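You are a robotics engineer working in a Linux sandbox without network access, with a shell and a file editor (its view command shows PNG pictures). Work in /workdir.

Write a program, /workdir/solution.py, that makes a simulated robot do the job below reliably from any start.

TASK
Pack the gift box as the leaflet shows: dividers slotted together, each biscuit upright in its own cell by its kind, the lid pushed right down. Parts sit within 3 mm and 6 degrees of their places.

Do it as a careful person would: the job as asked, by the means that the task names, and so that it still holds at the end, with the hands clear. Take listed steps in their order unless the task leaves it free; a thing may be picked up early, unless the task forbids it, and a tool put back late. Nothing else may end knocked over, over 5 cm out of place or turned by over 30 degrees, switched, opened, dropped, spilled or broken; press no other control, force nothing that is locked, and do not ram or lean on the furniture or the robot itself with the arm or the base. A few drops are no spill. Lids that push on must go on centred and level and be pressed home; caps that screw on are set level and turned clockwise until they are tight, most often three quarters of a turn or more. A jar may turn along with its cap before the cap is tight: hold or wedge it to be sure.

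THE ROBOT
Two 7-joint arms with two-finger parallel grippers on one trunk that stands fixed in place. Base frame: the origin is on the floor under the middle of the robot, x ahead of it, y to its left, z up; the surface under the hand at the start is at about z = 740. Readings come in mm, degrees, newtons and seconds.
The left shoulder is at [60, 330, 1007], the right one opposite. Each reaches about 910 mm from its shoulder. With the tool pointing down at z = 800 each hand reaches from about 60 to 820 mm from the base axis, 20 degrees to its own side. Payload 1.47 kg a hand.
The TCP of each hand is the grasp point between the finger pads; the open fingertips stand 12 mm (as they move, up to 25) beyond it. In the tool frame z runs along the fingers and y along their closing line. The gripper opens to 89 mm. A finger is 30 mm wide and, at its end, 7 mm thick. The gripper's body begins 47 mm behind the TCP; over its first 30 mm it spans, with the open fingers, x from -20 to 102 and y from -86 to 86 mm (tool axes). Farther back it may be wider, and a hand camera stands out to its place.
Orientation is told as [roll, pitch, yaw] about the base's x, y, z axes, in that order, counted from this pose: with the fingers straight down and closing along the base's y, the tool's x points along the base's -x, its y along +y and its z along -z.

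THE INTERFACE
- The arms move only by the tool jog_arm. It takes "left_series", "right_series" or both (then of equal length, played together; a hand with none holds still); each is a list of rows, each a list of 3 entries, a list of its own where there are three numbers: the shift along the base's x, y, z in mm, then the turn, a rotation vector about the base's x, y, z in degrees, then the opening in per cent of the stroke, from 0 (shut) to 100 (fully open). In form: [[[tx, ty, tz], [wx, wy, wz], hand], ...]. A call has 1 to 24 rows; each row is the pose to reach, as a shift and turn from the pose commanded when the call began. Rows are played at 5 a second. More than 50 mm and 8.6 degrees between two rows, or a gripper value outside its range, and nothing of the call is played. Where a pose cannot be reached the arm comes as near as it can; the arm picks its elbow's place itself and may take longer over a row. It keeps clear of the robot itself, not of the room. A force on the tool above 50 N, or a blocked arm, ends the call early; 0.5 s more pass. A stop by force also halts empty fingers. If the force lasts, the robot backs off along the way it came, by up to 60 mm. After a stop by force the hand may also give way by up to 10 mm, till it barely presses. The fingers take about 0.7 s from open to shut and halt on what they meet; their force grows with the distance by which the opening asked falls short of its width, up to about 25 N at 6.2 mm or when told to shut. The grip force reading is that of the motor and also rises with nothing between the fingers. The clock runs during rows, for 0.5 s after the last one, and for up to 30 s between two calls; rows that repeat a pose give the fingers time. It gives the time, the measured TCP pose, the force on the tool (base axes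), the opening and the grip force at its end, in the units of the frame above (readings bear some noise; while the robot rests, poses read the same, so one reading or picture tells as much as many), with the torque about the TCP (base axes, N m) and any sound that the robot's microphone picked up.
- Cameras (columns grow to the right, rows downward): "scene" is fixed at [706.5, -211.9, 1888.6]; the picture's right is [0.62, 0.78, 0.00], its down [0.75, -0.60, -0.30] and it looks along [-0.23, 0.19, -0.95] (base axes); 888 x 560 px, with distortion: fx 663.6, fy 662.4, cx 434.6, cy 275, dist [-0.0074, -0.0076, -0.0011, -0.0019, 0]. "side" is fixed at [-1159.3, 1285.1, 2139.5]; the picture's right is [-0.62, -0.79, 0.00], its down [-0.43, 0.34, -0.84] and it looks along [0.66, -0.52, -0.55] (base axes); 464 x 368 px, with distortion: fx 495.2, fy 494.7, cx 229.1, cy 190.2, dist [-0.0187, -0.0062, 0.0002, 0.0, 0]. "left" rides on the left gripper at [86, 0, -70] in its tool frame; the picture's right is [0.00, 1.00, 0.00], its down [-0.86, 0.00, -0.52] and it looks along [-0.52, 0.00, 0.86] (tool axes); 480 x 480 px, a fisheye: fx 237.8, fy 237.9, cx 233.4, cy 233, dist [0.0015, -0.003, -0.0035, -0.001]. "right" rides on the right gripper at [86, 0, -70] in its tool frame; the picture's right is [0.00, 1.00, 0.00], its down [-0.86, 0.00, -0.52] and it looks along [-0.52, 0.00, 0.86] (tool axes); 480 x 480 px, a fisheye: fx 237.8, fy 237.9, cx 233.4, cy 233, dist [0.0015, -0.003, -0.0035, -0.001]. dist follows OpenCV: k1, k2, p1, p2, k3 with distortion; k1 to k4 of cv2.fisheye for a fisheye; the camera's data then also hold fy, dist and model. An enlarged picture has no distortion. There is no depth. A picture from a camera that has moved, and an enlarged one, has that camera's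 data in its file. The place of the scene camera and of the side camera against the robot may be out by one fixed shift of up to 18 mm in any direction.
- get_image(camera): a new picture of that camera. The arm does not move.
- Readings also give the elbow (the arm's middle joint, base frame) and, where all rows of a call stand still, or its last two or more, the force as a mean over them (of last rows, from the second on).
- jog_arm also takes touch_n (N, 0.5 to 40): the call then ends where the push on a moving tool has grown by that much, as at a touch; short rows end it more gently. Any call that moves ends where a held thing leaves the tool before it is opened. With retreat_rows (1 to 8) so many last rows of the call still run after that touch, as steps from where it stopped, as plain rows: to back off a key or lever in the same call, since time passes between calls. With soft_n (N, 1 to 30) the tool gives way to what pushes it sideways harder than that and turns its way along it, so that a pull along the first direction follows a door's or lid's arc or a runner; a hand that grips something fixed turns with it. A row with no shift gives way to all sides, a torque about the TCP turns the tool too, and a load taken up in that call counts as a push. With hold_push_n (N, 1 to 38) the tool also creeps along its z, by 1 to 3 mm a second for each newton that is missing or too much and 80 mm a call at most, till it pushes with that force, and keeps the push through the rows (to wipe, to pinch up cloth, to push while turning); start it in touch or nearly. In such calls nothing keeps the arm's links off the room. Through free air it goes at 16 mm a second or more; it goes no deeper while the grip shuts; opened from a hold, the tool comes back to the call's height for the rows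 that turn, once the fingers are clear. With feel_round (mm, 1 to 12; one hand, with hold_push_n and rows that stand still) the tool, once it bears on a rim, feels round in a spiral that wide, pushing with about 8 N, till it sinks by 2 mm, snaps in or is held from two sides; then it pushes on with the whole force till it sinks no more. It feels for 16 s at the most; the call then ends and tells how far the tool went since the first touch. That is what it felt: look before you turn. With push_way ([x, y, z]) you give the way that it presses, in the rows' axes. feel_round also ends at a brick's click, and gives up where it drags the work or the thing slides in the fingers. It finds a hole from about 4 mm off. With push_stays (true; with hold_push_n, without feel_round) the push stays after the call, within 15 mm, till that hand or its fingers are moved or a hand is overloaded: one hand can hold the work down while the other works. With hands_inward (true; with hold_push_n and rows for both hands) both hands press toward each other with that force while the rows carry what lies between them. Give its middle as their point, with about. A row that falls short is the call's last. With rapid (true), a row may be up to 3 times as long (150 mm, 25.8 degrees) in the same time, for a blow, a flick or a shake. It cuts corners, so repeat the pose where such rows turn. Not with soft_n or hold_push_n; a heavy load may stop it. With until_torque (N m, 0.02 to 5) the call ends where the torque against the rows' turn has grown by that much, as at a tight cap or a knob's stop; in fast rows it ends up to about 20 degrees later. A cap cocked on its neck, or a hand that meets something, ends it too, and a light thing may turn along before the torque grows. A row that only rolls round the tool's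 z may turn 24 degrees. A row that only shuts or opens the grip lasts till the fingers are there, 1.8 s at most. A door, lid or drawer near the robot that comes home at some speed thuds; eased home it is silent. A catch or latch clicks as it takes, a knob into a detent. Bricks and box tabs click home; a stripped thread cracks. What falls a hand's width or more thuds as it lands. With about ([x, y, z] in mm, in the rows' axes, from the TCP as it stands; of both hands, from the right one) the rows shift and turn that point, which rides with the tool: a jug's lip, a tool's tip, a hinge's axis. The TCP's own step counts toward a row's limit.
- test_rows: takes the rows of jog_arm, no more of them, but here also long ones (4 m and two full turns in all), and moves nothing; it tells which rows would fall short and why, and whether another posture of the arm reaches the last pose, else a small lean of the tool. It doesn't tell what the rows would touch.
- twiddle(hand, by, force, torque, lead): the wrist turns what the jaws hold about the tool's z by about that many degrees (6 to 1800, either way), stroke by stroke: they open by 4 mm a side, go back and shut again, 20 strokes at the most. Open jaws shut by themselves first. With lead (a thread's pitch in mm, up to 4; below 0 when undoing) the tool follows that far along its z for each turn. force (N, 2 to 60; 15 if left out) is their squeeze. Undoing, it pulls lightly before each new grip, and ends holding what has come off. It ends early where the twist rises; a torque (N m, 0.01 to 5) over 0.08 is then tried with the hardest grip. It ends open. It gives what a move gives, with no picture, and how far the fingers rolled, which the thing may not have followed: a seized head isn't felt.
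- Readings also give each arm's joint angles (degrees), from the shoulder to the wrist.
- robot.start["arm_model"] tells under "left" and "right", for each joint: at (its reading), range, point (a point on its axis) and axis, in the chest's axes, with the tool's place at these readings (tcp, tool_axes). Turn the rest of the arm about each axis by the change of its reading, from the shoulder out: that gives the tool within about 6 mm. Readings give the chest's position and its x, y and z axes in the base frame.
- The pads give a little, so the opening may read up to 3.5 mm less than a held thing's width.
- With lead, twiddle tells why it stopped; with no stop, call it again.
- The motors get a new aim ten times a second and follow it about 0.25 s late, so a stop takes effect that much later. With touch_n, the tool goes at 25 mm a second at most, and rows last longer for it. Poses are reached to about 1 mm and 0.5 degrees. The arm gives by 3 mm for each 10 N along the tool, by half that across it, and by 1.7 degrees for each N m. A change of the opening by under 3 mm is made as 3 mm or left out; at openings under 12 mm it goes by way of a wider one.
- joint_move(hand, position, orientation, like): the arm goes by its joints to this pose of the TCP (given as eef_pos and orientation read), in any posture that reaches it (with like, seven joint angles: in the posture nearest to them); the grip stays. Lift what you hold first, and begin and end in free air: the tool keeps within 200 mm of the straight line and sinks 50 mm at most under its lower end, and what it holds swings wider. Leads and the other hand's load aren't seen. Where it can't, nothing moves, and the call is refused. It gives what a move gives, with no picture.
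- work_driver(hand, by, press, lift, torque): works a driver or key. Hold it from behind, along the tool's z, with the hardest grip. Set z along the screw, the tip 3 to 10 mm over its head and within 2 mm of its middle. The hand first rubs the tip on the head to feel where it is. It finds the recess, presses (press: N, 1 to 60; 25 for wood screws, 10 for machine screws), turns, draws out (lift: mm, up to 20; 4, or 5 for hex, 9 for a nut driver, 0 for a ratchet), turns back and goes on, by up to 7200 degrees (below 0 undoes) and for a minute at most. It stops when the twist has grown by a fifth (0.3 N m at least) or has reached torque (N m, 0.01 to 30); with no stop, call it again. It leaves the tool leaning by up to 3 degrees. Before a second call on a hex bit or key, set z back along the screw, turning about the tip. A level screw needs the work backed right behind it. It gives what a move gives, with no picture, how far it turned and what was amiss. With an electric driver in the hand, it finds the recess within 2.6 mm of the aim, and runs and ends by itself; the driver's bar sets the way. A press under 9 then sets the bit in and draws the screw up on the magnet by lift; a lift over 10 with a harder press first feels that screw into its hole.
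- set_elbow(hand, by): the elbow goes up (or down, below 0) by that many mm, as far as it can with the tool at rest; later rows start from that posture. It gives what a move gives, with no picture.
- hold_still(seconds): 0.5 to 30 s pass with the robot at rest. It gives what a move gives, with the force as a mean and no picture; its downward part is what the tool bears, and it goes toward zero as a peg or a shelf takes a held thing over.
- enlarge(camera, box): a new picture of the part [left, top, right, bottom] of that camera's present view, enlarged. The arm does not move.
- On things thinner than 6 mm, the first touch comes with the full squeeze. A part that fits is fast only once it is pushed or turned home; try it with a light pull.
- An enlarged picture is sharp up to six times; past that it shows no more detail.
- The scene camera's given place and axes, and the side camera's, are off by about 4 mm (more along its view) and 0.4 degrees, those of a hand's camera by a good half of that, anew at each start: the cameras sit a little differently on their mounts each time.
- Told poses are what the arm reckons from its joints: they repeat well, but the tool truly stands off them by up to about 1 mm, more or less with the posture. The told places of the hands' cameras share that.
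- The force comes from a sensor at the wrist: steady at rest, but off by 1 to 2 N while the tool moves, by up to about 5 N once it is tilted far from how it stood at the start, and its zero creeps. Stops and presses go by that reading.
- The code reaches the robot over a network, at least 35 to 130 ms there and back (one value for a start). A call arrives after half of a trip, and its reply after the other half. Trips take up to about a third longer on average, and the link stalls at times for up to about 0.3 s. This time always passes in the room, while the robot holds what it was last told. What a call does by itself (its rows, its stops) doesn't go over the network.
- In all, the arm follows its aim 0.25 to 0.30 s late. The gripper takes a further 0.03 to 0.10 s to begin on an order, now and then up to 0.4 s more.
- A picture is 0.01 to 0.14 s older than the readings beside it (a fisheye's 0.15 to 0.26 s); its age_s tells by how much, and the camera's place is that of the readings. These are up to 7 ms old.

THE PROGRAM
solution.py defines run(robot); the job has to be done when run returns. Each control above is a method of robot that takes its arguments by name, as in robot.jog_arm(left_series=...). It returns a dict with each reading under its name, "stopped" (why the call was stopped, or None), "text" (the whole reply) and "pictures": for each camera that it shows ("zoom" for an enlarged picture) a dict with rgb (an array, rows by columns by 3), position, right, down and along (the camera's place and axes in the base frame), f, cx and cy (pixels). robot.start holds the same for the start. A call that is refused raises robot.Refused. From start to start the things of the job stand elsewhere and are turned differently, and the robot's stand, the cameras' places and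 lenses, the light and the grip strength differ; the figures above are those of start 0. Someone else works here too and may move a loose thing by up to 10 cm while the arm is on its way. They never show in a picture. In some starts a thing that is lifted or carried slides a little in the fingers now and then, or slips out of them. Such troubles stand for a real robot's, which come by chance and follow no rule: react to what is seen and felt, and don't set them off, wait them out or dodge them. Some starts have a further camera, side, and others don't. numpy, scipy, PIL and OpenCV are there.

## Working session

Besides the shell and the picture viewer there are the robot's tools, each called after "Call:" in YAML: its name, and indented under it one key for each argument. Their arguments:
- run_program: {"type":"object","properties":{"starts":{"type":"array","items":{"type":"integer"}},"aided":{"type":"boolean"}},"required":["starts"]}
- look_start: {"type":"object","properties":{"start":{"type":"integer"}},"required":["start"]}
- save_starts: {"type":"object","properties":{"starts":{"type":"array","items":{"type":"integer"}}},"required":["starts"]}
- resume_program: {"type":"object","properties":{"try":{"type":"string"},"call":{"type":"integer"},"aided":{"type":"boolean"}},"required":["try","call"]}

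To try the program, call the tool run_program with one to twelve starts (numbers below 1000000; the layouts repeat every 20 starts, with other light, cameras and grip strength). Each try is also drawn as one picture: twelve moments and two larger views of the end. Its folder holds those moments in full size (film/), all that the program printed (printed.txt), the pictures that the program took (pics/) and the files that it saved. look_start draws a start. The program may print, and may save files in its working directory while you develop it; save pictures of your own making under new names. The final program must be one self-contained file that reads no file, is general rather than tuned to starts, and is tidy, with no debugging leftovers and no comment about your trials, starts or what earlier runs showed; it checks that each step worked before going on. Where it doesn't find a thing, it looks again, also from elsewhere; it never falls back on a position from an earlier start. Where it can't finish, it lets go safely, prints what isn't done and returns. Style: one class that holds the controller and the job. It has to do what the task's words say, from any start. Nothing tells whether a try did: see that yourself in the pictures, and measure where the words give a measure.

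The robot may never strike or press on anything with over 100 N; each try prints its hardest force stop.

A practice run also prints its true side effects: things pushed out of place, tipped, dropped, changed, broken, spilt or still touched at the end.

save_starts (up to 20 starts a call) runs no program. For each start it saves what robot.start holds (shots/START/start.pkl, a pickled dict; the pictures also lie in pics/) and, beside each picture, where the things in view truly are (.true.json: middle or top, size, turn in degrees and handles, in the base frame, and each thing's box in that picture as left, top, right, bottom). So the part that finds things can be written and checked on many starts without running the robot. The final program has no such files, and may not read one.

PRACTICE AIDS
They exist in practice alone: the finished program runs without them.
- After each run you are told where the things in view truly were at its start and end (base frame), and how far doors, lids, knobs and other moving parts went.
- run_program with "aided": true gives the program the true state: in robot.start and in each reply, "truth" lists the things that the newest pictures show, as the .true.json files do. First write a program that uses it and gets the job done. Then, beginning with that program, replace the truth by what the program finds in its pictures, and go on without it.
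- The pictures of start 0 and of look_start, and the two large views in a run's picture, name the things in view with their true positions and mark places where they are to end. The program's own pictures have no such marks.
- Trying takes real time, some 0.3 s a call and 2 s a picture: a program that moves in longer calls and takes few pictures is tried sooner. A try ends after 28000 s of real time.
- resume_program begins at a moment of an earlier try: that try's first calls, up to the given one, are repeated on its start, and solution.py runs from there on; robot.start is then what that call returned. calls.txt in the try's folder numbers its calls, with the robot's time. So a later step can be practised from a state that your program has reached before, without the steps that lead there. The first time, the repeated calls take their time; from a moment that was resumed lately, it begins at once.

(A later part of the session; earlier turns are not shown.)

```bash
cd /workdir; cat src/c_shapes.py src/d_biscuits.py
```

```text
# ---------------------------------------------------------------- box, lid, leaflet

def oblong(size, profile):
    """The magenta box or lid, with its frame under its middle; profile lists its side's corners as (inset, height)."""
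    def outline(eye):
        for out, way, half, reach in ((X, Y, size[0], size[1] - 7), (Y, X, size[1], size[0] - 7)):
            for sign in (1, -1):
                inset, height = max(profile, key=lambda p: (half - p[0] - sign * eye @ out) / (eye[2] - p[1]))
                for step in np.linspace(-reach, reach, int(reach / 1.5)):
                    yield sign * out * (half - inset) + way * step + UP * height, way, sign * out

    return SimpleNamespace(size=size, outline=outline, tint=1)


def plate(length):
    """A yellow divider, with its frame in its middle."""
    def outline(eye):
        for way, first, second in ((X, Y, UP), (UP, X, Y), (Y, UP, X)):
            reach = max(half @ way - 4, 0.4)
            for a, b in product((first, -first), (second, -second)):
                if (eye @ a > half @ first) != (eye @ b > half @ second):
                    for step in np.linspace(-reach, reach, max(int(reach / 1.5), 5)):
                        yield (a + b) * half + way * step, way, b if eye @ a > half @ first else a

    half = np.array([length, DIVIDER_THICKNESS, DIVIDER_HEIGHT]) / 2
    return SimpleNamespace(outline=outline, tint=-1)


BOX_SHAPE = oblong(BOX, [(0, 0), (0, BOX[2] - 1.7), (1, BOX[2])])
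LID_SHAPE = oblong(LID, [(0, 0), (0, LID[2])])


def trace(view, form, frame, reach):
    """Seeks the step in tint within reach pixels of each point of a shape's silhouette."""
    points, along, outward = map(np.array, zip(*form.outline(apply(inverse(frame), view.eye))))
    pixels = project(view, apply(frame, points))
    tangent = unit(project(view, apply(frame, points + along)) - pixels)
    normal = tangent[:, ::-1] * [-1, 1]
    normal *= np.sign(np.sum((project(view, apply(frame, points + outward)) - pixels) * normal, 1))[:, None]
    steps = np.arange(-reach - 2, reach + 2.01, 0.25)
    lines = pixels[:, None] + normal[:, None] * steps[:, None]
    rgb = np.mean([sample(view.rgb, lines + tangent[:, None] * side) for side in (-0.6, 0, 0.6)], 0)
    tint = np.clip(form.tint * colours(rgb)[..., 2], -0.12, 0.55)
    ink = form.tint * rgb @ [1, -2, 1]
    steps, drop, slope = steps[8:-8], tint[:, 2:-14] - tint[:, 14:-2], ink[:, 5:-11] - ink[:, 11:-5]
    coarse = np.argmax(drop * (1 - 0.4 * (steps / reach) ** 2), 1)
    fine = np.argmax(np.where(np.abs(steps - steps[coarse, None]) <= 1.5, slope, 0), 1).clip(2, len(steps) - 3)
    index = np.arange(len(points))
    before, peak, after = (slope[index, fine + k] for k in (-2, 0, 2))
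    offset = steps[fine] + 0.5 * np.clip(0.5 * (before - after) / np.minimum(before - 2 * peak + after, -1e-6), -1, 1)
    seen = np.min([sample(view.free, pixels + normal * k) for k in (-2, 0, 2.5)], 0) > 0.5
    found = seen & (drop[index, coarse] > (0.17 if form.tint > 0 else 0.12)) & (peak >= np.maximum(before, after))
    return SimpleNamespace(points=points[found], along=along[found], seen=points[seen], seen_along=along[seen],
                           rays=sight(view, pixels + normal * offset[:, None])[found] @ view.camera[:3, :3])


def misfit(edges, camera, frame):
    """By how many pixels the traced edges miss the shape."""
    local = inverse(camera) @ frame
    planes = unit(np.cross(apply(local, edges.points), edges.along @ local[:3, :3].T))
    return 238 * np.sum(planes * edges.rays, 1)


def tamed(errors):
    """Errors in pixels, shrunk where they are large, so that stray edges count for little."""
    return 0.5 * np.arcsinh(errors / 0.5)


def fit_shape(views, form, frame, spread, reaches=(8, 4, 2)):
    """Fits a shape to its edges. spread tells how far it may be off in each of its own six freedoms.

    Returns its frame, or None where the pictures don't bear it out."""
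    spread = np.array(spread, float)
    free = np.flatnonzero(spread)
    change = np.zeros(6)

    def errors(values):
        change[free] = values
        moved = frame @ twist(*change)
        return np.concatenate([tamed(misfit(t, v.camera, moved)) for t, v in zip(traces, views)] + [values / spread[free]])

    for reach in reaches:
        traces = [trace(view, form, frame @ twist(*change), reach) for view in views]
        result = least_squares(errors, change[free])
        change[free] = result.x
    seen = np.vstack([t.seen_along for t in traces]).sum(0)
    fitting = np.vstack([t.along for t in traces])[np.abs(result.fun[:-len(free)]) < tamed(1.2)].sum(0)
    ends_missing = spread[0] and fitting[1:].sum() < max(2, 0.2 * seen[1:].sum())
    if ends_missing or fitting.sum() < 0.4 * seen.sum() or fitting[0] < 15:
        return None
    return frame @ twist(*change)


def fit_mount(views, box):
    """Finds how the camera sits on the hand from views of the box; returns that, the box and the misfit."""
    values = np.zeros(9)

    def unpack(x):
        return twist(*x[:6]), box @ level(x[6], x[7], 0, x[8])

    def errors(x):
        mount, frame = unpack(x)
        return np.concatenate([misfit(t, v.told @ mount, frame) for t, v in zip(traces, views)]
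                              + [x[:3] / 2, x[3:6] / 0.1])

    for reach in (9, 4, 2):
        mount, frame = unpack(values)
        for view in views:
            view.camera = view.told @ mount
        traces = [trace(view, BOX_SHAPE, frame, reach) for view in views]
        values = least_squares(errors, values, loss='soft_l1', f_scale=0.3).x
    mount, frame = unpack(values)
    share = min(np.sum(np.abs(misfit(t, v.told @ mount, frame)) < 1) / max(len(t.seen), 1) for t, v in zip(traces, views))
    return mount, frame, share


def seek_frame(view, lid, base=TABLE):
    """Finds the box, or the lid, which looks like it but has a ribbon, anywhere in a view and at about this height."""
    form = LID_SHAPE if lid else BOX_SHAPE
    top, band, grain = form.size[2], 16 if lid else 4, 3
    magenta = 0
    for height, weight in ((top - 1, 0.6), (top - 6 if lid else 8, 0.4)):
        points, colour, seen = plan(view, base + height, view.eye, 450, grain)
        magenta = magenta + weight * np.where(seen, ramp(colour[..., 2], 0.15, 0.5), 0.4)
    x, y = np.meshgrid(*[np.arange(-48, 49) * grain] * 2)
    candidates = []
    for yaw in range(0, 180, 3):
        local = apply(level(0, 0, 0, -yaw), np.dstack([x, y, 0 * x]))
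        ring = np.abs(np.max(np.abs(local[..., :2]) - form.size[:2], -1) + band / 2) < band / 2
        score = cv2.matchTemplate(np.float32(magenta), np.float32(ring / ring.sum()), cv2.TM_CCORR)
        for _ in range(2):
            _, best, _, (column, row) = cv2.minMaxLoc(score)
            candidates.append((best, *points[row + 48, column + 48, :2], yaw))
            cv2.circle(score, (column, row), 40, 0, -1)
    tried = []
    for best, x, y, yaw in sorted(candidates, reverse=True):
        if best < 0.55 or len(tried) == 5:
            break
        if any(apart((x, y), other) < 12 and abs(wrap(yaw - other[2], 180)) < 5 for other in tried):
            continue
        tried.append((x, y, yaw))
        frame = fit_shape([view], form, level(x, y, base, yaw), (20, 20, 15, 8 * lid, 8 * lid, 10), (12, 8, 4, 2))
        if frame is not None and ribboned(view, form, frame) == lid and (lid or abs(frame[2, 3] - TABLE) < 13):
            return frame
    return None


def ribboned(view, form, frame):
    """Whether a ribbon crosses the long sides near their middle."""
    spots = [(x, side * (form.size[1] - 2), form.size[2]) for side in (1, -1) for x in range(-30, 31, 2)]
    pixels = project(view, apply(frame, spots))
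    return bool(np.sum((colours(sample(view.rgb, pixels))[:, 2] < 0) & (sample(view.free, pixels) > 0.5)) >= 4)


def within(frame, half, points, margin=0):
    """Which points lie over an oblong."""
    return np.all(np.abs(apply(inverse(frame), points)[..., :2]) < np.add(half[:2], margin), -1)


def seek_leaflet(views, box):
    """Points all over the leaflet, which leans back from a white edge as long as it is wide. None if there's none."""
    paper = False
    for view in views:
        points, colour, seen = plan(view, TABLE + 1, box[:3, 3], 560, 3)
        wood = np.median(colour[seen & within(box, BOX, points, 60) & ~within(box, BOX, points, 20)], 0)
        white = colour[..., 0] - wood[0] - 0.6 * (colour[..., 1] - wood[1])
        paper = paper | (seen & (white > 0.55) & (np.abs(colour[..., 2]) < 0.2) & ~within(box, BOX, points, 3))
    x, y = np.meshgrid(*[np.arange(-75, 76) * 3] * 2)
    edges = []
    for yaw in range(-40, 41, 2):
        local = apply(level(0, 0, 0, -yaw), np.dstack([x, y, 0 * x]))
        step = np.sign(local[..., 0]) * np.exp(-np.abs(local[..., 0]) / 12) * (np.abs(local[..., 1]) < LEAFLET[0] / 2)
        score = cv2.filter2D(np.float32(paper), -1, step / step.clip(0).sum(), borderType=cv2.BORDER_CONSTANT)
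        _, best, _, (column, row) = cv2.minMaxLoc(score * (points[..., 0] > box[0, 3] + 90))
        edges.append((best, *points[row, column, :2], yaw))
    best, x, y, yaw = max(edges)
    across, up = np.meshgrid(np.linspace(-0.5, 0.5, 36) * LEAFLET[0], np.linspace(0, LEAFLET[1], 26))
    sheet = apply(level(x, y, TABLE, yaw) @ twist(about_y=LEAFLET_LEAN), np.dstack([0 * up, across, up]))
    return sheet.reshape(-1, 3) if best > 0.3 else None


def covers(points, eye, place):
    """Whether a sheet, given by points all over it, stands in the line of sight to a place."""
    ray = unit(place - eye)
    return np.linalg.norm(np.cross(points - eye, ray), axis=1).min(initial=1000) < 10


def hide_lid(view, lid):
    """Takes what a lid's frame and ribbon cover out of a view; its window stays."""
    rows, columns = np.indices(view.free.shape)
    rays = sight(view, np.dstack([columns, rows])) @ lid[:3, :3]
    eye = apply(inverse(lid), view.eye)
    top, bottom = (np.abs(eye + rays * (height - eye[2]) / np.minimum(rays[..., 2:], -1e-3))[..., :2]
                   for height in (LID[2], 0))
    window = np.all(top < WINDOW - 2, -1) & (top[..., 0] > 11) & np.all(bottom < LID[:2] - 6, -1)
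    beside = np.any(top > LID[:2] + 2, -1) & np.any(bottom > LID[:2] + 2, -1)
    view.free *= window | beside


def rim_points(frame, half, heights):
    """Points round an oblong at these heights."""
    points = [(a, b) for a in np.linspace(-1, 1, 27) for b in (-1, 1)]
    points += [point[::-1] for point in points]
    return apply(frame, [(a * half[0], b * half[1], z) for a, b in points for z in heights])


# ---------------------------------------------------------------- biscuits

# A biscuit as rings (radius, height over its middle): the iced top and the paper cup.
ICING = np.array([(19.4, -1.2), (19.5, 4.5), (18.2, 8.2), (14.8, 12.2), (8, 15.2), (0, 16)])
CUP = np.array([(17, -16), (20.6, -1.5)])
AROUND = np.column_stack([f(np.linspace(0, 2 * np.pi, 32, endpoint=False)) for f in (np.cos, np.sin)])
SKIN = np.array([(*way * radius, height) for radius, height in (*ICING, *CUP) for way in AROUND[::2]])
CONTRAST = np.array([2.0, 2.5, 3.5])  # the weights of brightness, warmth and tint
PATCH, PATCH_GRAIN = 60, 0.5


def likeness(colour, kind):
    """How well colours suit a kind's icing, the icing of any kind (None) or the paper 'cup', from 0 to 1."""
    warmth, tint = colour[..., 1], colour[..., 2]
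    if kind is None:
        return np.max([likeness(colour, other) for other in CELLS], 0)
    if kind == 'cup':
        return ramp(warmth, 0.5, 0.25) * ramp(np.abs(tint), 0.25, 0.12) * ramp(colour[..., 0], 3.6, 4.2)
    if kind == 'pistachio':
        return ramp(tint, -0.4, -0.65)
    if kind == 'vanilla':
        return ramp(tint, -0.06, -0.16) * ramp(tint, -0.7, -0.55)
    return ramp(tint, 0.04, 0.12) * ramp(tint, 0.55, 0.4) * ramp(warmth, -0.2, 0.1)


def seek_biscuits(view, height=TRAY + 18):
    """Round patches of a biscuit's size and colour: (kind, place); the kind is None where only the cup shows."""
    grain = 2
    points, colour, seen = plan(view, height, view.eye, 420, grain)
    smooth, inside = (cv2.GaussianBlur(colour, (0, 0), size / grain) for size in (2, 6))
    rings = [np.roll(smooth, tuple(np.int32(way * 28 / grain)), (0, 1)) for way in AROUND[::2]]
    contrasts = np.sort([np.linalg.norm((inside - ring) * CONTRAST, axis=-1).clip(0, 1.5) for ring in rings], 0)
    score = cv2.GaussianBlur(np.float32(contrasts[:8].mean(0)), (0, 0), 2)
    darker = np.median([ring[..., 0] for ring in rings], 0) - inside[..., 0]
    whole = cv2.erode(np.uint8(seen), cv2.getStructuringElement(cv2.MORPH_ELLIPSE, (19, 19)), borderValue=0) > 0
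    found = []
    for row, column in np.argwhere((score > 0.45) & (score == cv2.dilate(score, np.ones((17, 17)))) & whole):
        core = smooth[row - 5:row + 6, column - 5:column + 6]
        likes = {kind: likeness(core, kind).mean() for kind in CELLS}
        likes['chocolate'] *= darker[row, column] > -0.35
        kind = max(likes, key=likes.get)
        if likes[kind] + likeness(core, 'cup').mean() * (darker[row, column] < -0.25) > 0.4:
            found.append((kind if likes[kind] > 0.2 else None, points[row, column]))
    return found


def face_on(view, place, kind):
    """The part of a view round a place, as if seen face on."""
    toward = unit(view.eye - place)
    across = unit(np.cross(toward, view.camera[:3, 1]))
    frame = pose(place, np.column_stack([across, np.cross(toward, across), toward]))
    x, y = np.meshgrid(*[np.arange(-PATCH, PATCH, PATCH_GRAIN)] * 2)
    pixels = project(view, apply(frame, np.dstack([x, y, 0 * x])))
    colour = colours(cv2.GaussianBlur(sample(view.rgb, pixels), (0, 0), 0.8))
    smooth = cv2.GaussianBlur(colour, (0, 0), 1.5)
    return SimpleNamespace(frame=frame, distance=np.linalg.norm(view.eye - place), free=sample(view.free, pixels),
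                           colour=np.float32(colour * CONTRAST),
                           likes=[np.float32(likeness(smooth, part)) for part in (kind, 'cup')])


def silhouette(patch, rings, places, axes):
    """The outline of a stack of rings in a patch, for many poses at once: poses by directions by 2."""
    places, axes = apply(inverse(patch.frame), places), axes @ patch.frame[:3, :3]
    ways = np.column_stack([AROUND, np.zeros(len(AROUND))])
    radial = unit(ways - (axes @ ways.T)[..., None] * axes[:, None])
    points = (places[:, None, None] + rings[:, 1:] * axes[:, None, None] + rings[:, :1] * radial[:, :, None])
    flat = points[..., :2] * patch.distance / (patch.distance - points[..., 2:])
    outermost = np.argmax(np.einsum('pkri,ki->pkr', flat, AROUND), -1)
    return np.take_along_axis(flat, outermost[..., None, None], 2)[:, :, 0]


def evidence(patch, places, axes):
    """How well a patch bears out each of many poses of a biscuit; about 1 for a true one."""
    def read(image, points):
        return sample(image, (points + PATCH) / PATCH_GRAIN)

    outlines = [silhouette(patch, rings, places, axes) for rings in (ICING, CUP)]
    facing = axes @ patch.frame[:3, 2]
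    total = 0
    for own, other, like, in_front in zip(outlines, outlines[::-1], patch.likes, (facing > 0, facing <= 0)):
        beyond = np.max(own @ AROUND.T - np.sum(other * AROUND, -1)[:, None], -1)
        shown = np.where(in_front[:, None], 1, ramp(beyond, 0.5, 2.5)) * read(patch.free, own)
        step = np.linalg.norm(read(patch.colour, own - AROUND * 1.1) - read(patch.colour, own + AROUND * 1.1), axis=-1)
        inner, outer = read(like, own - AROUND * 2.5), read(like, own + AROUND * 2.5)
        worth = np.tanh(step) * (0.4 + 0.6 * inner) + 0.25 * (inner - outer) - 0.25
        total = total + np.mean(shown * worth, 1) * np.where(in_front, 1, 0.6)
    return total


def fit_biscuit(views, kind, place, axis, spread, sway, rounds=10):
    """Searches round a pose; spread (3 by 3) scales the random shifts, sway the random turns of the axis."""
    def score(tries):
        return np.mean([evidence(patch, tries[:, :3], unit(tries[:, 3:])) for patch in patches], 0)

    patches = [face_on(view, place, kind) for view in views]
    best, worth = search(score, np.concatenate([place, axis]), block_diag(spread, np.radians(sway) * np.eye(3)), rounds)
    return SimpleNamespace(kind=kind, place=best[:3], axis=unit(best[3:]), score=worth)


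def size_up_biscuit(views, kind, place):
    """The pose of a biscuit near a place: flat on its base or its top, tilted or on its side. None if there's none."""
    flat = fit_biscuit(views, kind, place, UP if kind else -UP, np.diag([4, 4, 7]), 0)
    free = fit_biscuit(views, kind, flat.place, flat.axis, np.eye(3) * 2, 15, 14)
    if free.score < 0.6 or kind is None:
        starts = [-flat.axis] + [np.append(way, 0) for way in AROUND[::4]]
        free = max([free] + [fit_biscuit(views, kind, place, axis, np.diag([5, 5, 7]), 18, 14) for axis in starts],
                   key=lambda biscuit: biscuit.score)
    rests = min(abs(free.place[2] - BISCUIT_HALF_HEIGHT - height) for height in (TABLE, TRAY)) < 2.2
    turn = angle_between(free.axis, flat.axis)
    best = free if (free.score > flat.score + 0.04 if turn > 60 else turn > 10 and not rests) else flat
    return best if best.score > 0.35 else None


def seated_biscuit(views, kind, middle):
    """Where a biscuit of this kind stands upright in the cell with this middle, or None if none does."""
    biscuit = fit_biscuit(views, kind, middle, UP, np.diag([2.5, 2.5, 0]), 0, 6)
    top = biscuit.place + [(*way * radius, 14) for way in AROUND for radius in (5, 10, 14)]
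    iced = np.mean([likeness(colours(sample(view.rgb, project(view, top))), kind) for view in views])
    return biscuit.place if biscuit.score > 0.38 and iced > 0.7 and apart(biscuit.place, middle) < 7.5 else None


def seek_change(before, after):
    """The place in the box where two views of it from one pose differ by a biscuit. None if nowhere."""
    x, y = np.meshgrid(*[np.arange(8 - half, half - 8, 2.0) for half in BOX[:2]])
    points = np.dstack([x, y, np.full_like(x, 30)])
    old, new = (cv2.GaussianBlur(colours(sample(view.rgb, project(view, apply(view.box, points)))), (0, 0), 1)
                for view in (before, after))
    change = np.linalg.norm((new - old - np.median(new - old, (0, 1))) * CONTRAST, axis=-1)
    change = cv2.GaussianBlur(ramp(change, 0.3, 0.8), (0, 0), 6, borderType=cv2.BORDER_CONSTANT)
    return apply(after.box, points.reshape(-1, 3)[change.argmax()]) if change.max() > 0.4 else None
```

```bash
cd /workdir; cat src/e_dividers.py; sed -n 1,330p src/g_packer.py
```

```text
# ---------------------------------------------------------------- loose dividers

def yellowness(colour):
    return ramp(colour[..., 2], -0.04, -0.2) * ramp(colour[..., 1], -0.3, 0)


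def seek_dividers(view, length, height=TRAY + DIVIDER_HEIGHT / 2):
    """Yellow strips as long as a divider: the frame at the middle of each, how well it suits and how broad it is."""
    grain = 2
    points, colour, seen = plan(view, height, view.eye, 360, grain)
    yellow, cells = np.float32(yellowness(colour) * seen), length / grain
    candidates = []
    for yaw in np.arange(0, 180, 1.5):
        turn = cv2.getRotationMatrix2D((len(yellow) // 2,) * 2, yaw, 1)
        turned, places = (cv2.warpAffine(np.float32(image), turn, yellow.shape) for image in (yellow, points))
        pieces, spots, broad = (cv2.blur(turned, size) for size in ((11, 1), (5, 3), (int(cells) | 1, 13)))
        line = np.sort([np.roll(pieces, round(share * cells), 1) for share in np.linspace(-0.41, 0.41, 8)], 0)[:2].mean(0)
        beyond = np.maximum(*(np.roll(spots, side * round(0.53 * cells + 3), 1) for side in (1, -1)))
        score = line + 0.2 * broad - 0.5 * beyond
        for peak in zip(*np.nonzero((score > 0.55) & (score == cv2.dilate(score, np.ones((9, 31)))))):
            candidates.append(SimpleNamespace(place=places[peak], frame=level(*places[peak], yaw),
                                              score=score[peak], breadth=broad[peak]))
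    strips = []
    for strip in sorted(candidates, key=lambda strip: -strip.score):
        if not any(lies_along(strip.frame, other.frame, 14) for other in strips):
            strips.append(strip)
    return strips


def lies_along(frame, other, distance):
    """Whether one strip lies on the line of another."""
    return within(other, (80, distance), frame[:3, 3]) and abs(frame[:3, 0] @ other[:3, 0]) > np.cos(np.radians(20))


def fit_divider(views, length, frame):
    """Searches for a divider round a frame; returns the best frame and its score."""
    def moved(tries):
        turns = Rotation.from_matrix(frame[:3, :3]) * Rotation.from_euler('xyz', tries[..., 3:], degrees=True)
        return apply(frame, tries[..., :3]), turns.as_matrix()

    def step(view, image, points, outward):
        inner, outer = (sample(image, project(view, points + outward * k)) for k in (-1, 1))
        return np.mean(np.tanh((outer[..., 1] - inner[..., 1]) / 0.2) * inner[..., 2] * outer[..., 2], 1)

    def score(tries):
        middle, axes = moved(tries)
        middle, along, normal, up = (part[:, None] for part in (middle, *axes.transpose(2, 0, 1)))
        line = middle + np.linspace(-0.47, 0.47, 14)[:, None] * length * along
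        across = middle + np.array([[-8], [0], [8]]) * up
        total = 0
        for view, image in zip(views, images):
            out = unit(np.cross(along, view.eye - middle))
            corner = sum(np.sign(np.sum(out * way, -1, keepdims=True)) * way * size / 2
                         for way, size in ((normal, DIVIDER_THICKNESS), (up, DIVIDER_HEIGHT)))
            face = sample(image, project(view, np.hstack([line + up * 7, line - up * 7])))
            total = total + 0.3 * np.mean(face[..., 0] * face[..., 2], 1)
            for side in (1, -1):
                total += 0.25 * step(view, image, line + side * corner, side * 1.5 * out)
                total += 0.1 * step(view, image, across + side * along * length / 2, side * 2.5 * along)
        return total / len(views)

    images = [np.float32(np.dstack([yellowness(colour), colour[..., 2].clip(-0.5, 0), view.free]))
              for view in views for colour in [colours(view.rgb)]]
    best, worth = search(score, np.zeros(6), np.diag([9, 6, 6, 20, 4, 3]), 14)
    return pose(*moved(best)), worth


def slot_depth(views, length, frame):
    """How plainly a divider's slots show where they belong in this frame."""
    spots, side = ((-51, 0, 51), 1) if length == LONG else ((-25.5, 25.5), -1)
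    points = apply(frame, [[[(x + beside, 0, side * z) for z in (5, 7, 9, 11)] for x in spots] for beside in (0, -6, 6)])
    steps = []
    for view in views:
        slot, *beside = colours(sample(view.rgb, project(view, points))) * CONTRAST
        steps.append(np.linalg.norm(slot - beside, axis=-1).min(0).mean(-1))
    return np.max(steps, 0).min()


def shows_whole(views, length, frame):
    """Whether each sixth of a divider's length shows: by its edges or, if it has fallen, by its yellow face."""
    traces = [trace(view, plate(length), frame, 2) for view in views]
    fitting = [t.points[np.abs(misfit(t, v.camera, frame)) < 1.2] for t, v in zip(traces, views)]
    fitting, seen = (np.histogram(np.vstack(points)[:, 0], 6, (-length / 2, length / 2))[0]
                     for points in (fitting, [t.seen for t in traces]))
    face = apply(frame, list(product(np.linspace(-0.47, 0.47, 24) * length, [0], (-7, 0, 7))))
    yellow = np.mean([yellowness(colours(sample(view.rgb, project(view, face)))) for view in views], 0)
    return np.all((fitting >= 0.17 * seen + 2) | (yellow.reshape(6, -1).mean(1) > 0.75) & (abs(frame[2, 2]) < 0.9))


def settle_divider(views, length, frame):
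    return fit_shape(views, plate(length), frame, (5, 5, 5, 20, 3, 3), (5, 3, 2))


def size_up_divider(views, length, rough):
    """A divider's frame from close views, however it lies, with z toward its top edge. None if it isn't there."""
    fits = [fit_divider(views, length, rough @ twist(about_x=roll)) for roll in range(0, 180, 45)]
    for frame, _ in sorted(fits, key=lambda fit: -fit[1]):
        frame = settle_divider(views, length, frame)
        if frame is not None and shows_whole(views, length, frame):
            frame = max(frame, frame @ twist(about_x=180), key=lambda frame: slot_depth(views, length, frame))
            if slot_depth(views, length, frame) > 0.4:
                return frame
    return None


def crowding(views, tool, width, opening):
    """The share of the fingers' room, beside a divider this wide, that looks yellow or magenta in all views."""
    aside = np.outer((1, -1), np.arange(width / 2 + 2.5, opening / 2 + 10, 1.5)).ravel()
    points = apply(tool, list(product(range(-17, 18, 5), aside, fingertip(opening) - np.arange(0, 22, 4))))
    taken = 1
    for view in views:
        pixels = project(view, points)
        colour = colours(sample(view.rgb, pixels))
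        taken = np.minimum(taken, yellowness(colour) + ramp(colour[:, 2], 0.25, 0.5) + 1 - sample(view.free, pixels))
    return taken.mean()


# ---------------------------------------------------------------- the job

CARRY = 842.0  # the TCP's height at which a held part clears all that lies about
HIGH = 1060.0  # the TCP's height for looking round, above the leaflet
SEATED = FLOOR + BISCUIT_HALF_HEIGHT  # the height of a packed biscuit's middle
MEETING = (400, 0, 980)  # where a part goes from one hand to the other
STATIONS = {'left': [(470, 240, 90), (620, 330, 60), (340, 380, 110), (500, 60, 90), (680, 160, 60)],
            'right': [(420, -270, -90), (540, -330, -90), (480, 20, -90), (330, -380, -110), (330, -120, -60)]}

# Grips: the tool's pose in the frame of the part that it holds.
DIVIDER_GRIP = pose((0, 0, 17), TOOL_DOWN)
EDGES_GRIP = twist(about_x=90) @ pose((0, 0, 16), TOOL_DOWN)
LID_GRIP = pose((0, 0, 51), TOOL_DOWN)
BISCUIT_GRIP = pose((0, 0, 21), TOOL_DOWN)
CUP_GRIP = twist(about_x=180) @ pose((0, 0, 21), TOOL_DOWN)
FLANK_GRIP = twist(about_y=-90) @ pose((0, 0, 17), TOOL_DOWN)


class Packer:
    """Drives the two arms through the job."""

    def __init__(self, robot):
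        self.robot = robot
        self.now = robot.start
        self.opening = {hand: STROKE for hand in SIDE}
        self.mount = {hand: np.eye(4) for hand in SIDE}
        self.source = None  # the tool's pose when it took up the present part
        self.box = None
        self.leaflet = np.zeros((0, 3))
        self.slots = []  # the dividers that are in, in the box's frame
        self.vacated = []  # the places from which biscuits were taken
        self.misses = []  # the places where a part could not be measured or taken
        self.empty = [(kind, cell) for kind, cells in CELLS.items() for cell in cells]
        self.to_do = ['dividers', 'biscuits', 'lid']

    def pack(self):
        try:
            self.get_ready()
            for step in (self.pack_dividers, self.pack_biscuits, self.pack_lid):
                step()
                self.to_do.pop(0)
        except Exception as trouble:
            print(f'Not done: {", ".join(self.to_do)} ({trouble}).')
        for hand in SIDE:
            with suppress(self.robot.Refused):
                self.put_back(hand)
                self.park(hand)

    # ------------------------------------------------------------ moving

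    def tool(self, hand):
        turn = Rotation.from_euler('xyz', self.now[hand + '_orientation'], degrees=True)
        return pose(self.now[hand + '_eef_pos'], turn.as_matrix() @ TOOL_DOWN)

    def width(self, hand):
        return self.now[hand + '_grip_width']

    def holds(self, hand, force=2):
        return self.width(hand) > self.opening[hand] + 1.2 and self.now[hand + '_gripper_force'] > force

    def play(self, hand, poses, **options):
        """Runs the tool through these poses; False if it was stopped or fell short."""
        start = self.tool(hand)
        for first in range(0, len(poses), 24):
            batch = poses[first:first + 24]
            rows = [[(goal[:3, 3] - start[:3, 3]).tolist(), turn_between(start, goal).tolist(),
                     100 * self.opening[hand] / STROKE] for goal in batch]
            self.now = self.robot.jog_arm(**{hand + '_series': rows}, **options)
            start = batch[-1]
            if self.now['stopped'] or not near(self.tool(hand), start, 6, 3):
                return False
        return True

    def way(self, hand, goal, step=45):
        return sweep(hand, self.tool(hand), goal, self.now[hand + '_joint angles'][6], step)

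    def move(self, hand, goal, step=45, **options):
        return self.play(hand, self.way(hand, goal, step) + [goal], **options)

    def feel(self, hand, goal, force=4):
        """Moves slowly; False if it touched something on the way."""
        return self.move(hand, goal, 4, touch_n=force)

    def close_in(self, hand, goal):
        """Goes to a grip along the tool's axis, feeling the last of the way and all of it below the box's rim."""
        slow = np.clip(RIM + 4 + fingertip(self.opening[hand]) - goal[2, 3], 22, 45)
        return self.move(hand, goal @ twist(z=-slow)) and self.feel(hand, goal)

    def light_push(self, hand):
        """What the force sensor will read when the hand, now in free air, bears lightly on something."""
        return max(3.3 + self.now[hand + '_force'][2], 1)

    def grip(self, hand, opening):
        self.opening[hand] = min(opening, STROKE)
        self.play(hand, [self.tool(hand)])

    def pinch(self, hand, width):
        """Closes by small steps on a frail thing of about this width, till it is held with 5 to 15 N."""
        for opening in width + np.array([3, -2, -5, -8, -11, -14]):
            self.grip(hand, opening)
            if self.holds(hand, 5):
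                return True
        return False

    def clamp(self, hand, least, most):
        """Shuts the fingers on a firm thing; if its width isn't between these, they open again."""
        opening = self.opening[hand]
        self.grip(hand, 0)
        if self.holds(hand) and least < self.width(hand) < most:
            return True
        self.grip(hand, opening)
        return False

    def rise(self, hand, height=CARRY):
        below = height - self.tool(hand)[2, 3]
        return below < 3 or self.move(hand, raised(self.tool(hand), below), 25)

    def travel(self, hand, goal):
        """Goes to a pose over the things on the table and round the leaflet. False if it can't, or its load fell."""
        loaded, other = self.holds(hand), self.tool(OTHER[hand])
        if other[1, 3] * SIDE[hand] > -330 or other[2, 3] < 980:
            self.park(OTHER[hand])
        for _ in range(3):
            arrived = (self.rise(hand, min(CARRY, goal[2, 3]))
                       and all(self.move(hand, stop) for stop in self.stops(hand, goal)))
            if loaded and not self.holds(hand):
                return False
            if arrived:
                return True
            self.rise(hand, 930)
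            self.lift_elbow(hand, self.tool(hand))
        return False

    def stops(self, hand, goal):
        gaps = [clearance(stop, 60, self.leaflet) for stop in [self.tool(hand)] + self.way(hand, goal, 25)]
        if min(gaps) >= min(25, gaps[0] - 1, gaps[-1] - 1):
            return [goal]
        front = self.leaflet[:, 0].min() - 110
        return [level(min(front - stop[0, 3], 0), 0, 0) @ stop for stop in (self.tool(hand), goal)] + [goal]

    def park(self, hand):
        self.rise(hand)
        for stop in self.stops(hand, downward(360, 400 * SIDE[hand], 1020, 90 * SIDE[hand])):
            self.move(hand, stop)

    def lift_elbow(self, hand, goal):
        """Goes to a pose by the joints, into the posture with the elbow up. False if it can't."""
        like = [-SIDE[hand] * azimuth(hand, goal[:3, 3]), -10, 0, 125, 0, 70, wrist_angle(hand, goal)]
        turn = Rotation.from_matrix(goal[:3, :3] @ TOOL_DOWN).as_euler('xyz', degrees=True)
        try:
            self.now = self.robot.joint_move(hand=hand, position=goal[:3, 3].tolist(), orientation=turn.tolist(),
                                             like=[float(angle) for angle in like])
        except self.robot.Refused:
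            return False
        return True

    def effort(self, hand, tool):
        """What it costs the arm to take a pose: near its limits a lot, else the turn of its wrist."""
        wrist = wrist_angle(hand, tool)
        return (10 * max(abs(wrist) - 155, 0) + abs(wrist - self.now[hand + '_joint angles'][6]) / 60
                + overreach(hand, raised(tool, max(CARRY - tool[2, 3], 0))) + cramp(hand, tool) / 3)

    def awkwardness(self, hand, tool, opening, obstacles=()):
        """What speaks against a pose: the arm's effort, and how near the hand comes to things."""
        return (self.effort(hand, tool) - min(clearance(tool, opening, np.vstack([self.leaflet, *obstacles])), 14)
                - min(clearance(tool, opening, self.leaflet), 40) / 5)

    def easiest(self, hand, poses, opening, obstacles=()):
        return min(poses, key=lambda tool: self.awkwardness(hand, tool, opening, obstacles))

    def either_way(self, hand, frame, grip):
        """A part's frame, or that turned by half a turn, whichever the hand can better hold it in."""
        return self.easiest(hand, [frame @ level(0, 0, 0, turn) @ grip for turn in (0, 180)], 30) @ inverse(grip)

    def lift(self, hand, part, height=CARRY):
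        """Lifts a gripped part; returns its frame in the tool's, or None if it stayed behind or fell."""
        self.source = self.tool(hand)
        held = inverse(self.source) @ part
        held[1, 3] = 0
        return held if self.rise(hand, height) and self.holds(hand) else None

    def put_back(self, hand, place=None):
        """Sets down what the hand holds at this place or else where it came from, or as near there as it gets."""
        if self.holds(hand):
            goal = self.source if place is None else downward(*place + 25 * UP, tool_yaw(self.source))
            self.travel(hand, raised(goal, 50))
        if self.holds(hand):
            self.feel(hand, raised(self.tool(hand), TABLE - self.tool(hand)[2, 3]))
            self.grip(hand, self.width(hand) + 12)
            self.rise(hand)

    def meet(self, giver, held, grips, opening):
        """Holds a part out, and brings the other hand before it for one of these grips; returns that grip."""
        taker, side = OTHER[giver], SIDE[giver]
        lean = angle_between(UP, (held @ grips[0])[:3, 2]) / 2
        wanted = twist(about_x=side * lean)[:3, :3] @ -UP
        offers = [level(*MEETING) @ twist(about_x=-side * lean) @ downward(0, 0, 0, yaw) @ level(*-held[:3, 3])
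                  for yaw in (0, 90, 180, 270)]

        def cost(choice):
            offer, grip = choice
            take = offer @ held @ grip
            return (10 * angle_between(take[:3, 2], wanted) + abs(wrist_angle(giver, offer)) + abs(wrist_angle(taker, take))
                    + 3 * abs(grip[0, 3]) - 40 * min(clearance(take, opening, hand_points(offer, self.width(giver))), 15))

        offer, grip = min(product(offers, grips), key=cost)
        self.opening[taker] = opening
        stops = [downward(*offer[:3, 3], tool_yaw(tool)) for tool in (self.tool(giver), offer)]
        if not (all(self.travel(giver, stop) for stop in stops) and self.move(giver, offer)):
            return None
        before = offer @ held @ grip @ twist(z=-45)
        ready = self.move(taker, before @ twist(z=-90)) and self.move(taker, before)
        return grip if ready and self.holds(giver) else None

    def pass_over(self, giver, part, gripped):
        """Ends a meeting: the giver lets go if the other hand has the part. Returns its frame in that tool's."""
        taker = OTHER[giver]
        held = inverse(self.tool(taker)) @ part
        held[1, 3] = 0
        leaver = giver if gripped else taker
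        self.grip(leaver, self.width(leaver) + 16)
        self.move(leaver, self.tool(leaver) @ twist(z=-120), 25)
        self.park(leaver)
        return held if self.holds(taker) else None

    # ------------------------------------------------------------ looking

    def look(self, hand):
        picture = self.robot.get_image(camera=hand)['pictures'][hand]
        return make_view(picture, self.tool(hand), self.width(hand), self.mount[hand])

    def look_from(self, hand, goal):
        """A view from this pose, or from as near it as the arm's reach and the leaflet allow."""
        for _ in range(15):
            outward = unit((goal[:3, 3] - SHOULDER[hand]) * (1, 1, 0)) * 10
            if cramp(hand, goal):
                goal = level(*outward) @ goal
            elif overreach(hand, goal) or clearance(goal, 60, self.leaflet) < 20:
                goal = level(*-outward) @ goal
        self.travel(hand, goal)
        return self.look(hand)

    def look_down(self, hand, x, y, yaw):
        """A view from high above a place. The elbow wanders as the arm works; here it is put up again."""
        goal = downward(x, y, HIGH, yaw) @ twist(-CAMERA_OFFSET)
        view = self.look_from(hand, goal)
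        if abs(self.now[hand + '_joint angles'][2]) > 20:
            self.lift_elbow(hand, view.tool)
        return view

    def find(self, name, first, seek):
        """Looks over the table till seek gives a part; the longer it takes, the more doubtful a one will do.

        Returns the hand to take it with, and the part."""
        found = []
        stations = [(hand, station) for hand in (first, OTHER[first]) for station in STATIONS[hand]]
        for count, (hand, station) in enumerate(stations):
            for part in seek(self.look_down(hand, *station)):
                part.doubt += self.missed(part.place)
                found.append(part)
            if any(part.doubt < 0.4 + 0.4 * count for part in found):
                break
        if not found:
            raise RuntimeError(f'{name} is not to be seen')
        best = min(found, key=lambda part: part.doubt)
        return first if best.place[1] * SIDE[first] > -120 else OTHER[first], best

    def missed(self, place):
        return sum(apart(place, miss) < 18 for miss in self.misses)

    def lies_free(self, view, place):
        """Whether a place is on the table, and neither in the box nor on the leaflet."""
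        return place[0] > 170 and not within(self.box, BOX, place) and not covers(self.leaflet, view.eye, place)

    def look_over(self, hand, place, height):
        """A view from nearly straight above a place in the box."""
        poses = [downward(*place[:2], height, heading(self.box) + turn) @ twist(-55) for turn in (0, 90, 180, 270)]
        return self.look_from(hand, self.easiest(hand, poses, 50))

    def get_ready(self):
        for hand in ('right', 'left'):
            for x, y, z, yaw in ((400, 350, 1020, 90), (450, 330, 1060, 60), (400, 400, 1060, 130)):
                if self.lift_elbow(hand, downward(x, y * SIDE[hand], z, yaw * SIDE[hand])):
                    break
        views = [self.look_down('left', 500, 230, 90), self.look_down('right', 500, 40, -90)]
        self.find_box('right', views[-1])
        leaflet = seek_leaflet(views, self.box)
        if leaflet is None:
            leaflet = seek_leaflet([self.look_down(hand, 600, 60 * side, 90 * side) for hand, side in SIDE.items()], self.box)
        if leaflet is not None:
            self.leaflet = leaflet
        for hand in ('left', 'right'):
            self.calibrate(hand)

    def find_box(self, hand, view=None, load=None):
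        """Finds the box in this view or else from other places; load is the frame of a lid in the hand."""
        places = [(480, 40), (480, 170 * SIDE[hand]), (480, -130 * SIDE[hand]), (350, 40), (600, 40)]
        for view in chain([view] if view else [], (self.look_down(hand, *place, 90 * SIDE[hand]) for place in places)):
            if load is not None:
                hide_lid(view, view.tool @ load)
            box = seek_frame(view, lid=False)
            if box is not None:
                turn = heading(box) if self.box is None else heading(self.box) + wrap(heading(box) - heading(self.box), 180)
                self.box = level(box[0, 3], box[1, 3], TABLE, turn)
                return
        raise RuntimeError('the box is not to be seen')

    def see_box(self, hand, view):
        """Measures the box anew. False if it has been moved, and had to be found again."""
        box = fit_shape([view], BOX_SHAPE, self.box, (10, 10, 0, 0, 0, 5))
        if box is None:
            self.find_box(hand, view)
            return False
        stayed = apart(box[:3, 3], self.box[:3, 3]) < 5
        self.box = view.box = box
        return stayed

    def view_box(self, hand, spot=(0, 0), height=930):
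        """A view from above a spot of the box, with the box measured in it."""
        for _ in range(4):
            view = self.look_over(hand, apply(self.box, (*spot, 0)), height)
            if self.see_box(hand, view):
                return view
        raise RuntimeError('the box cannot be measured')

    def calibrate(self, hand):
        """Measures how the camera sits on the hand, by spinning it over the box at two heights."""
        for _ in range(4):
```

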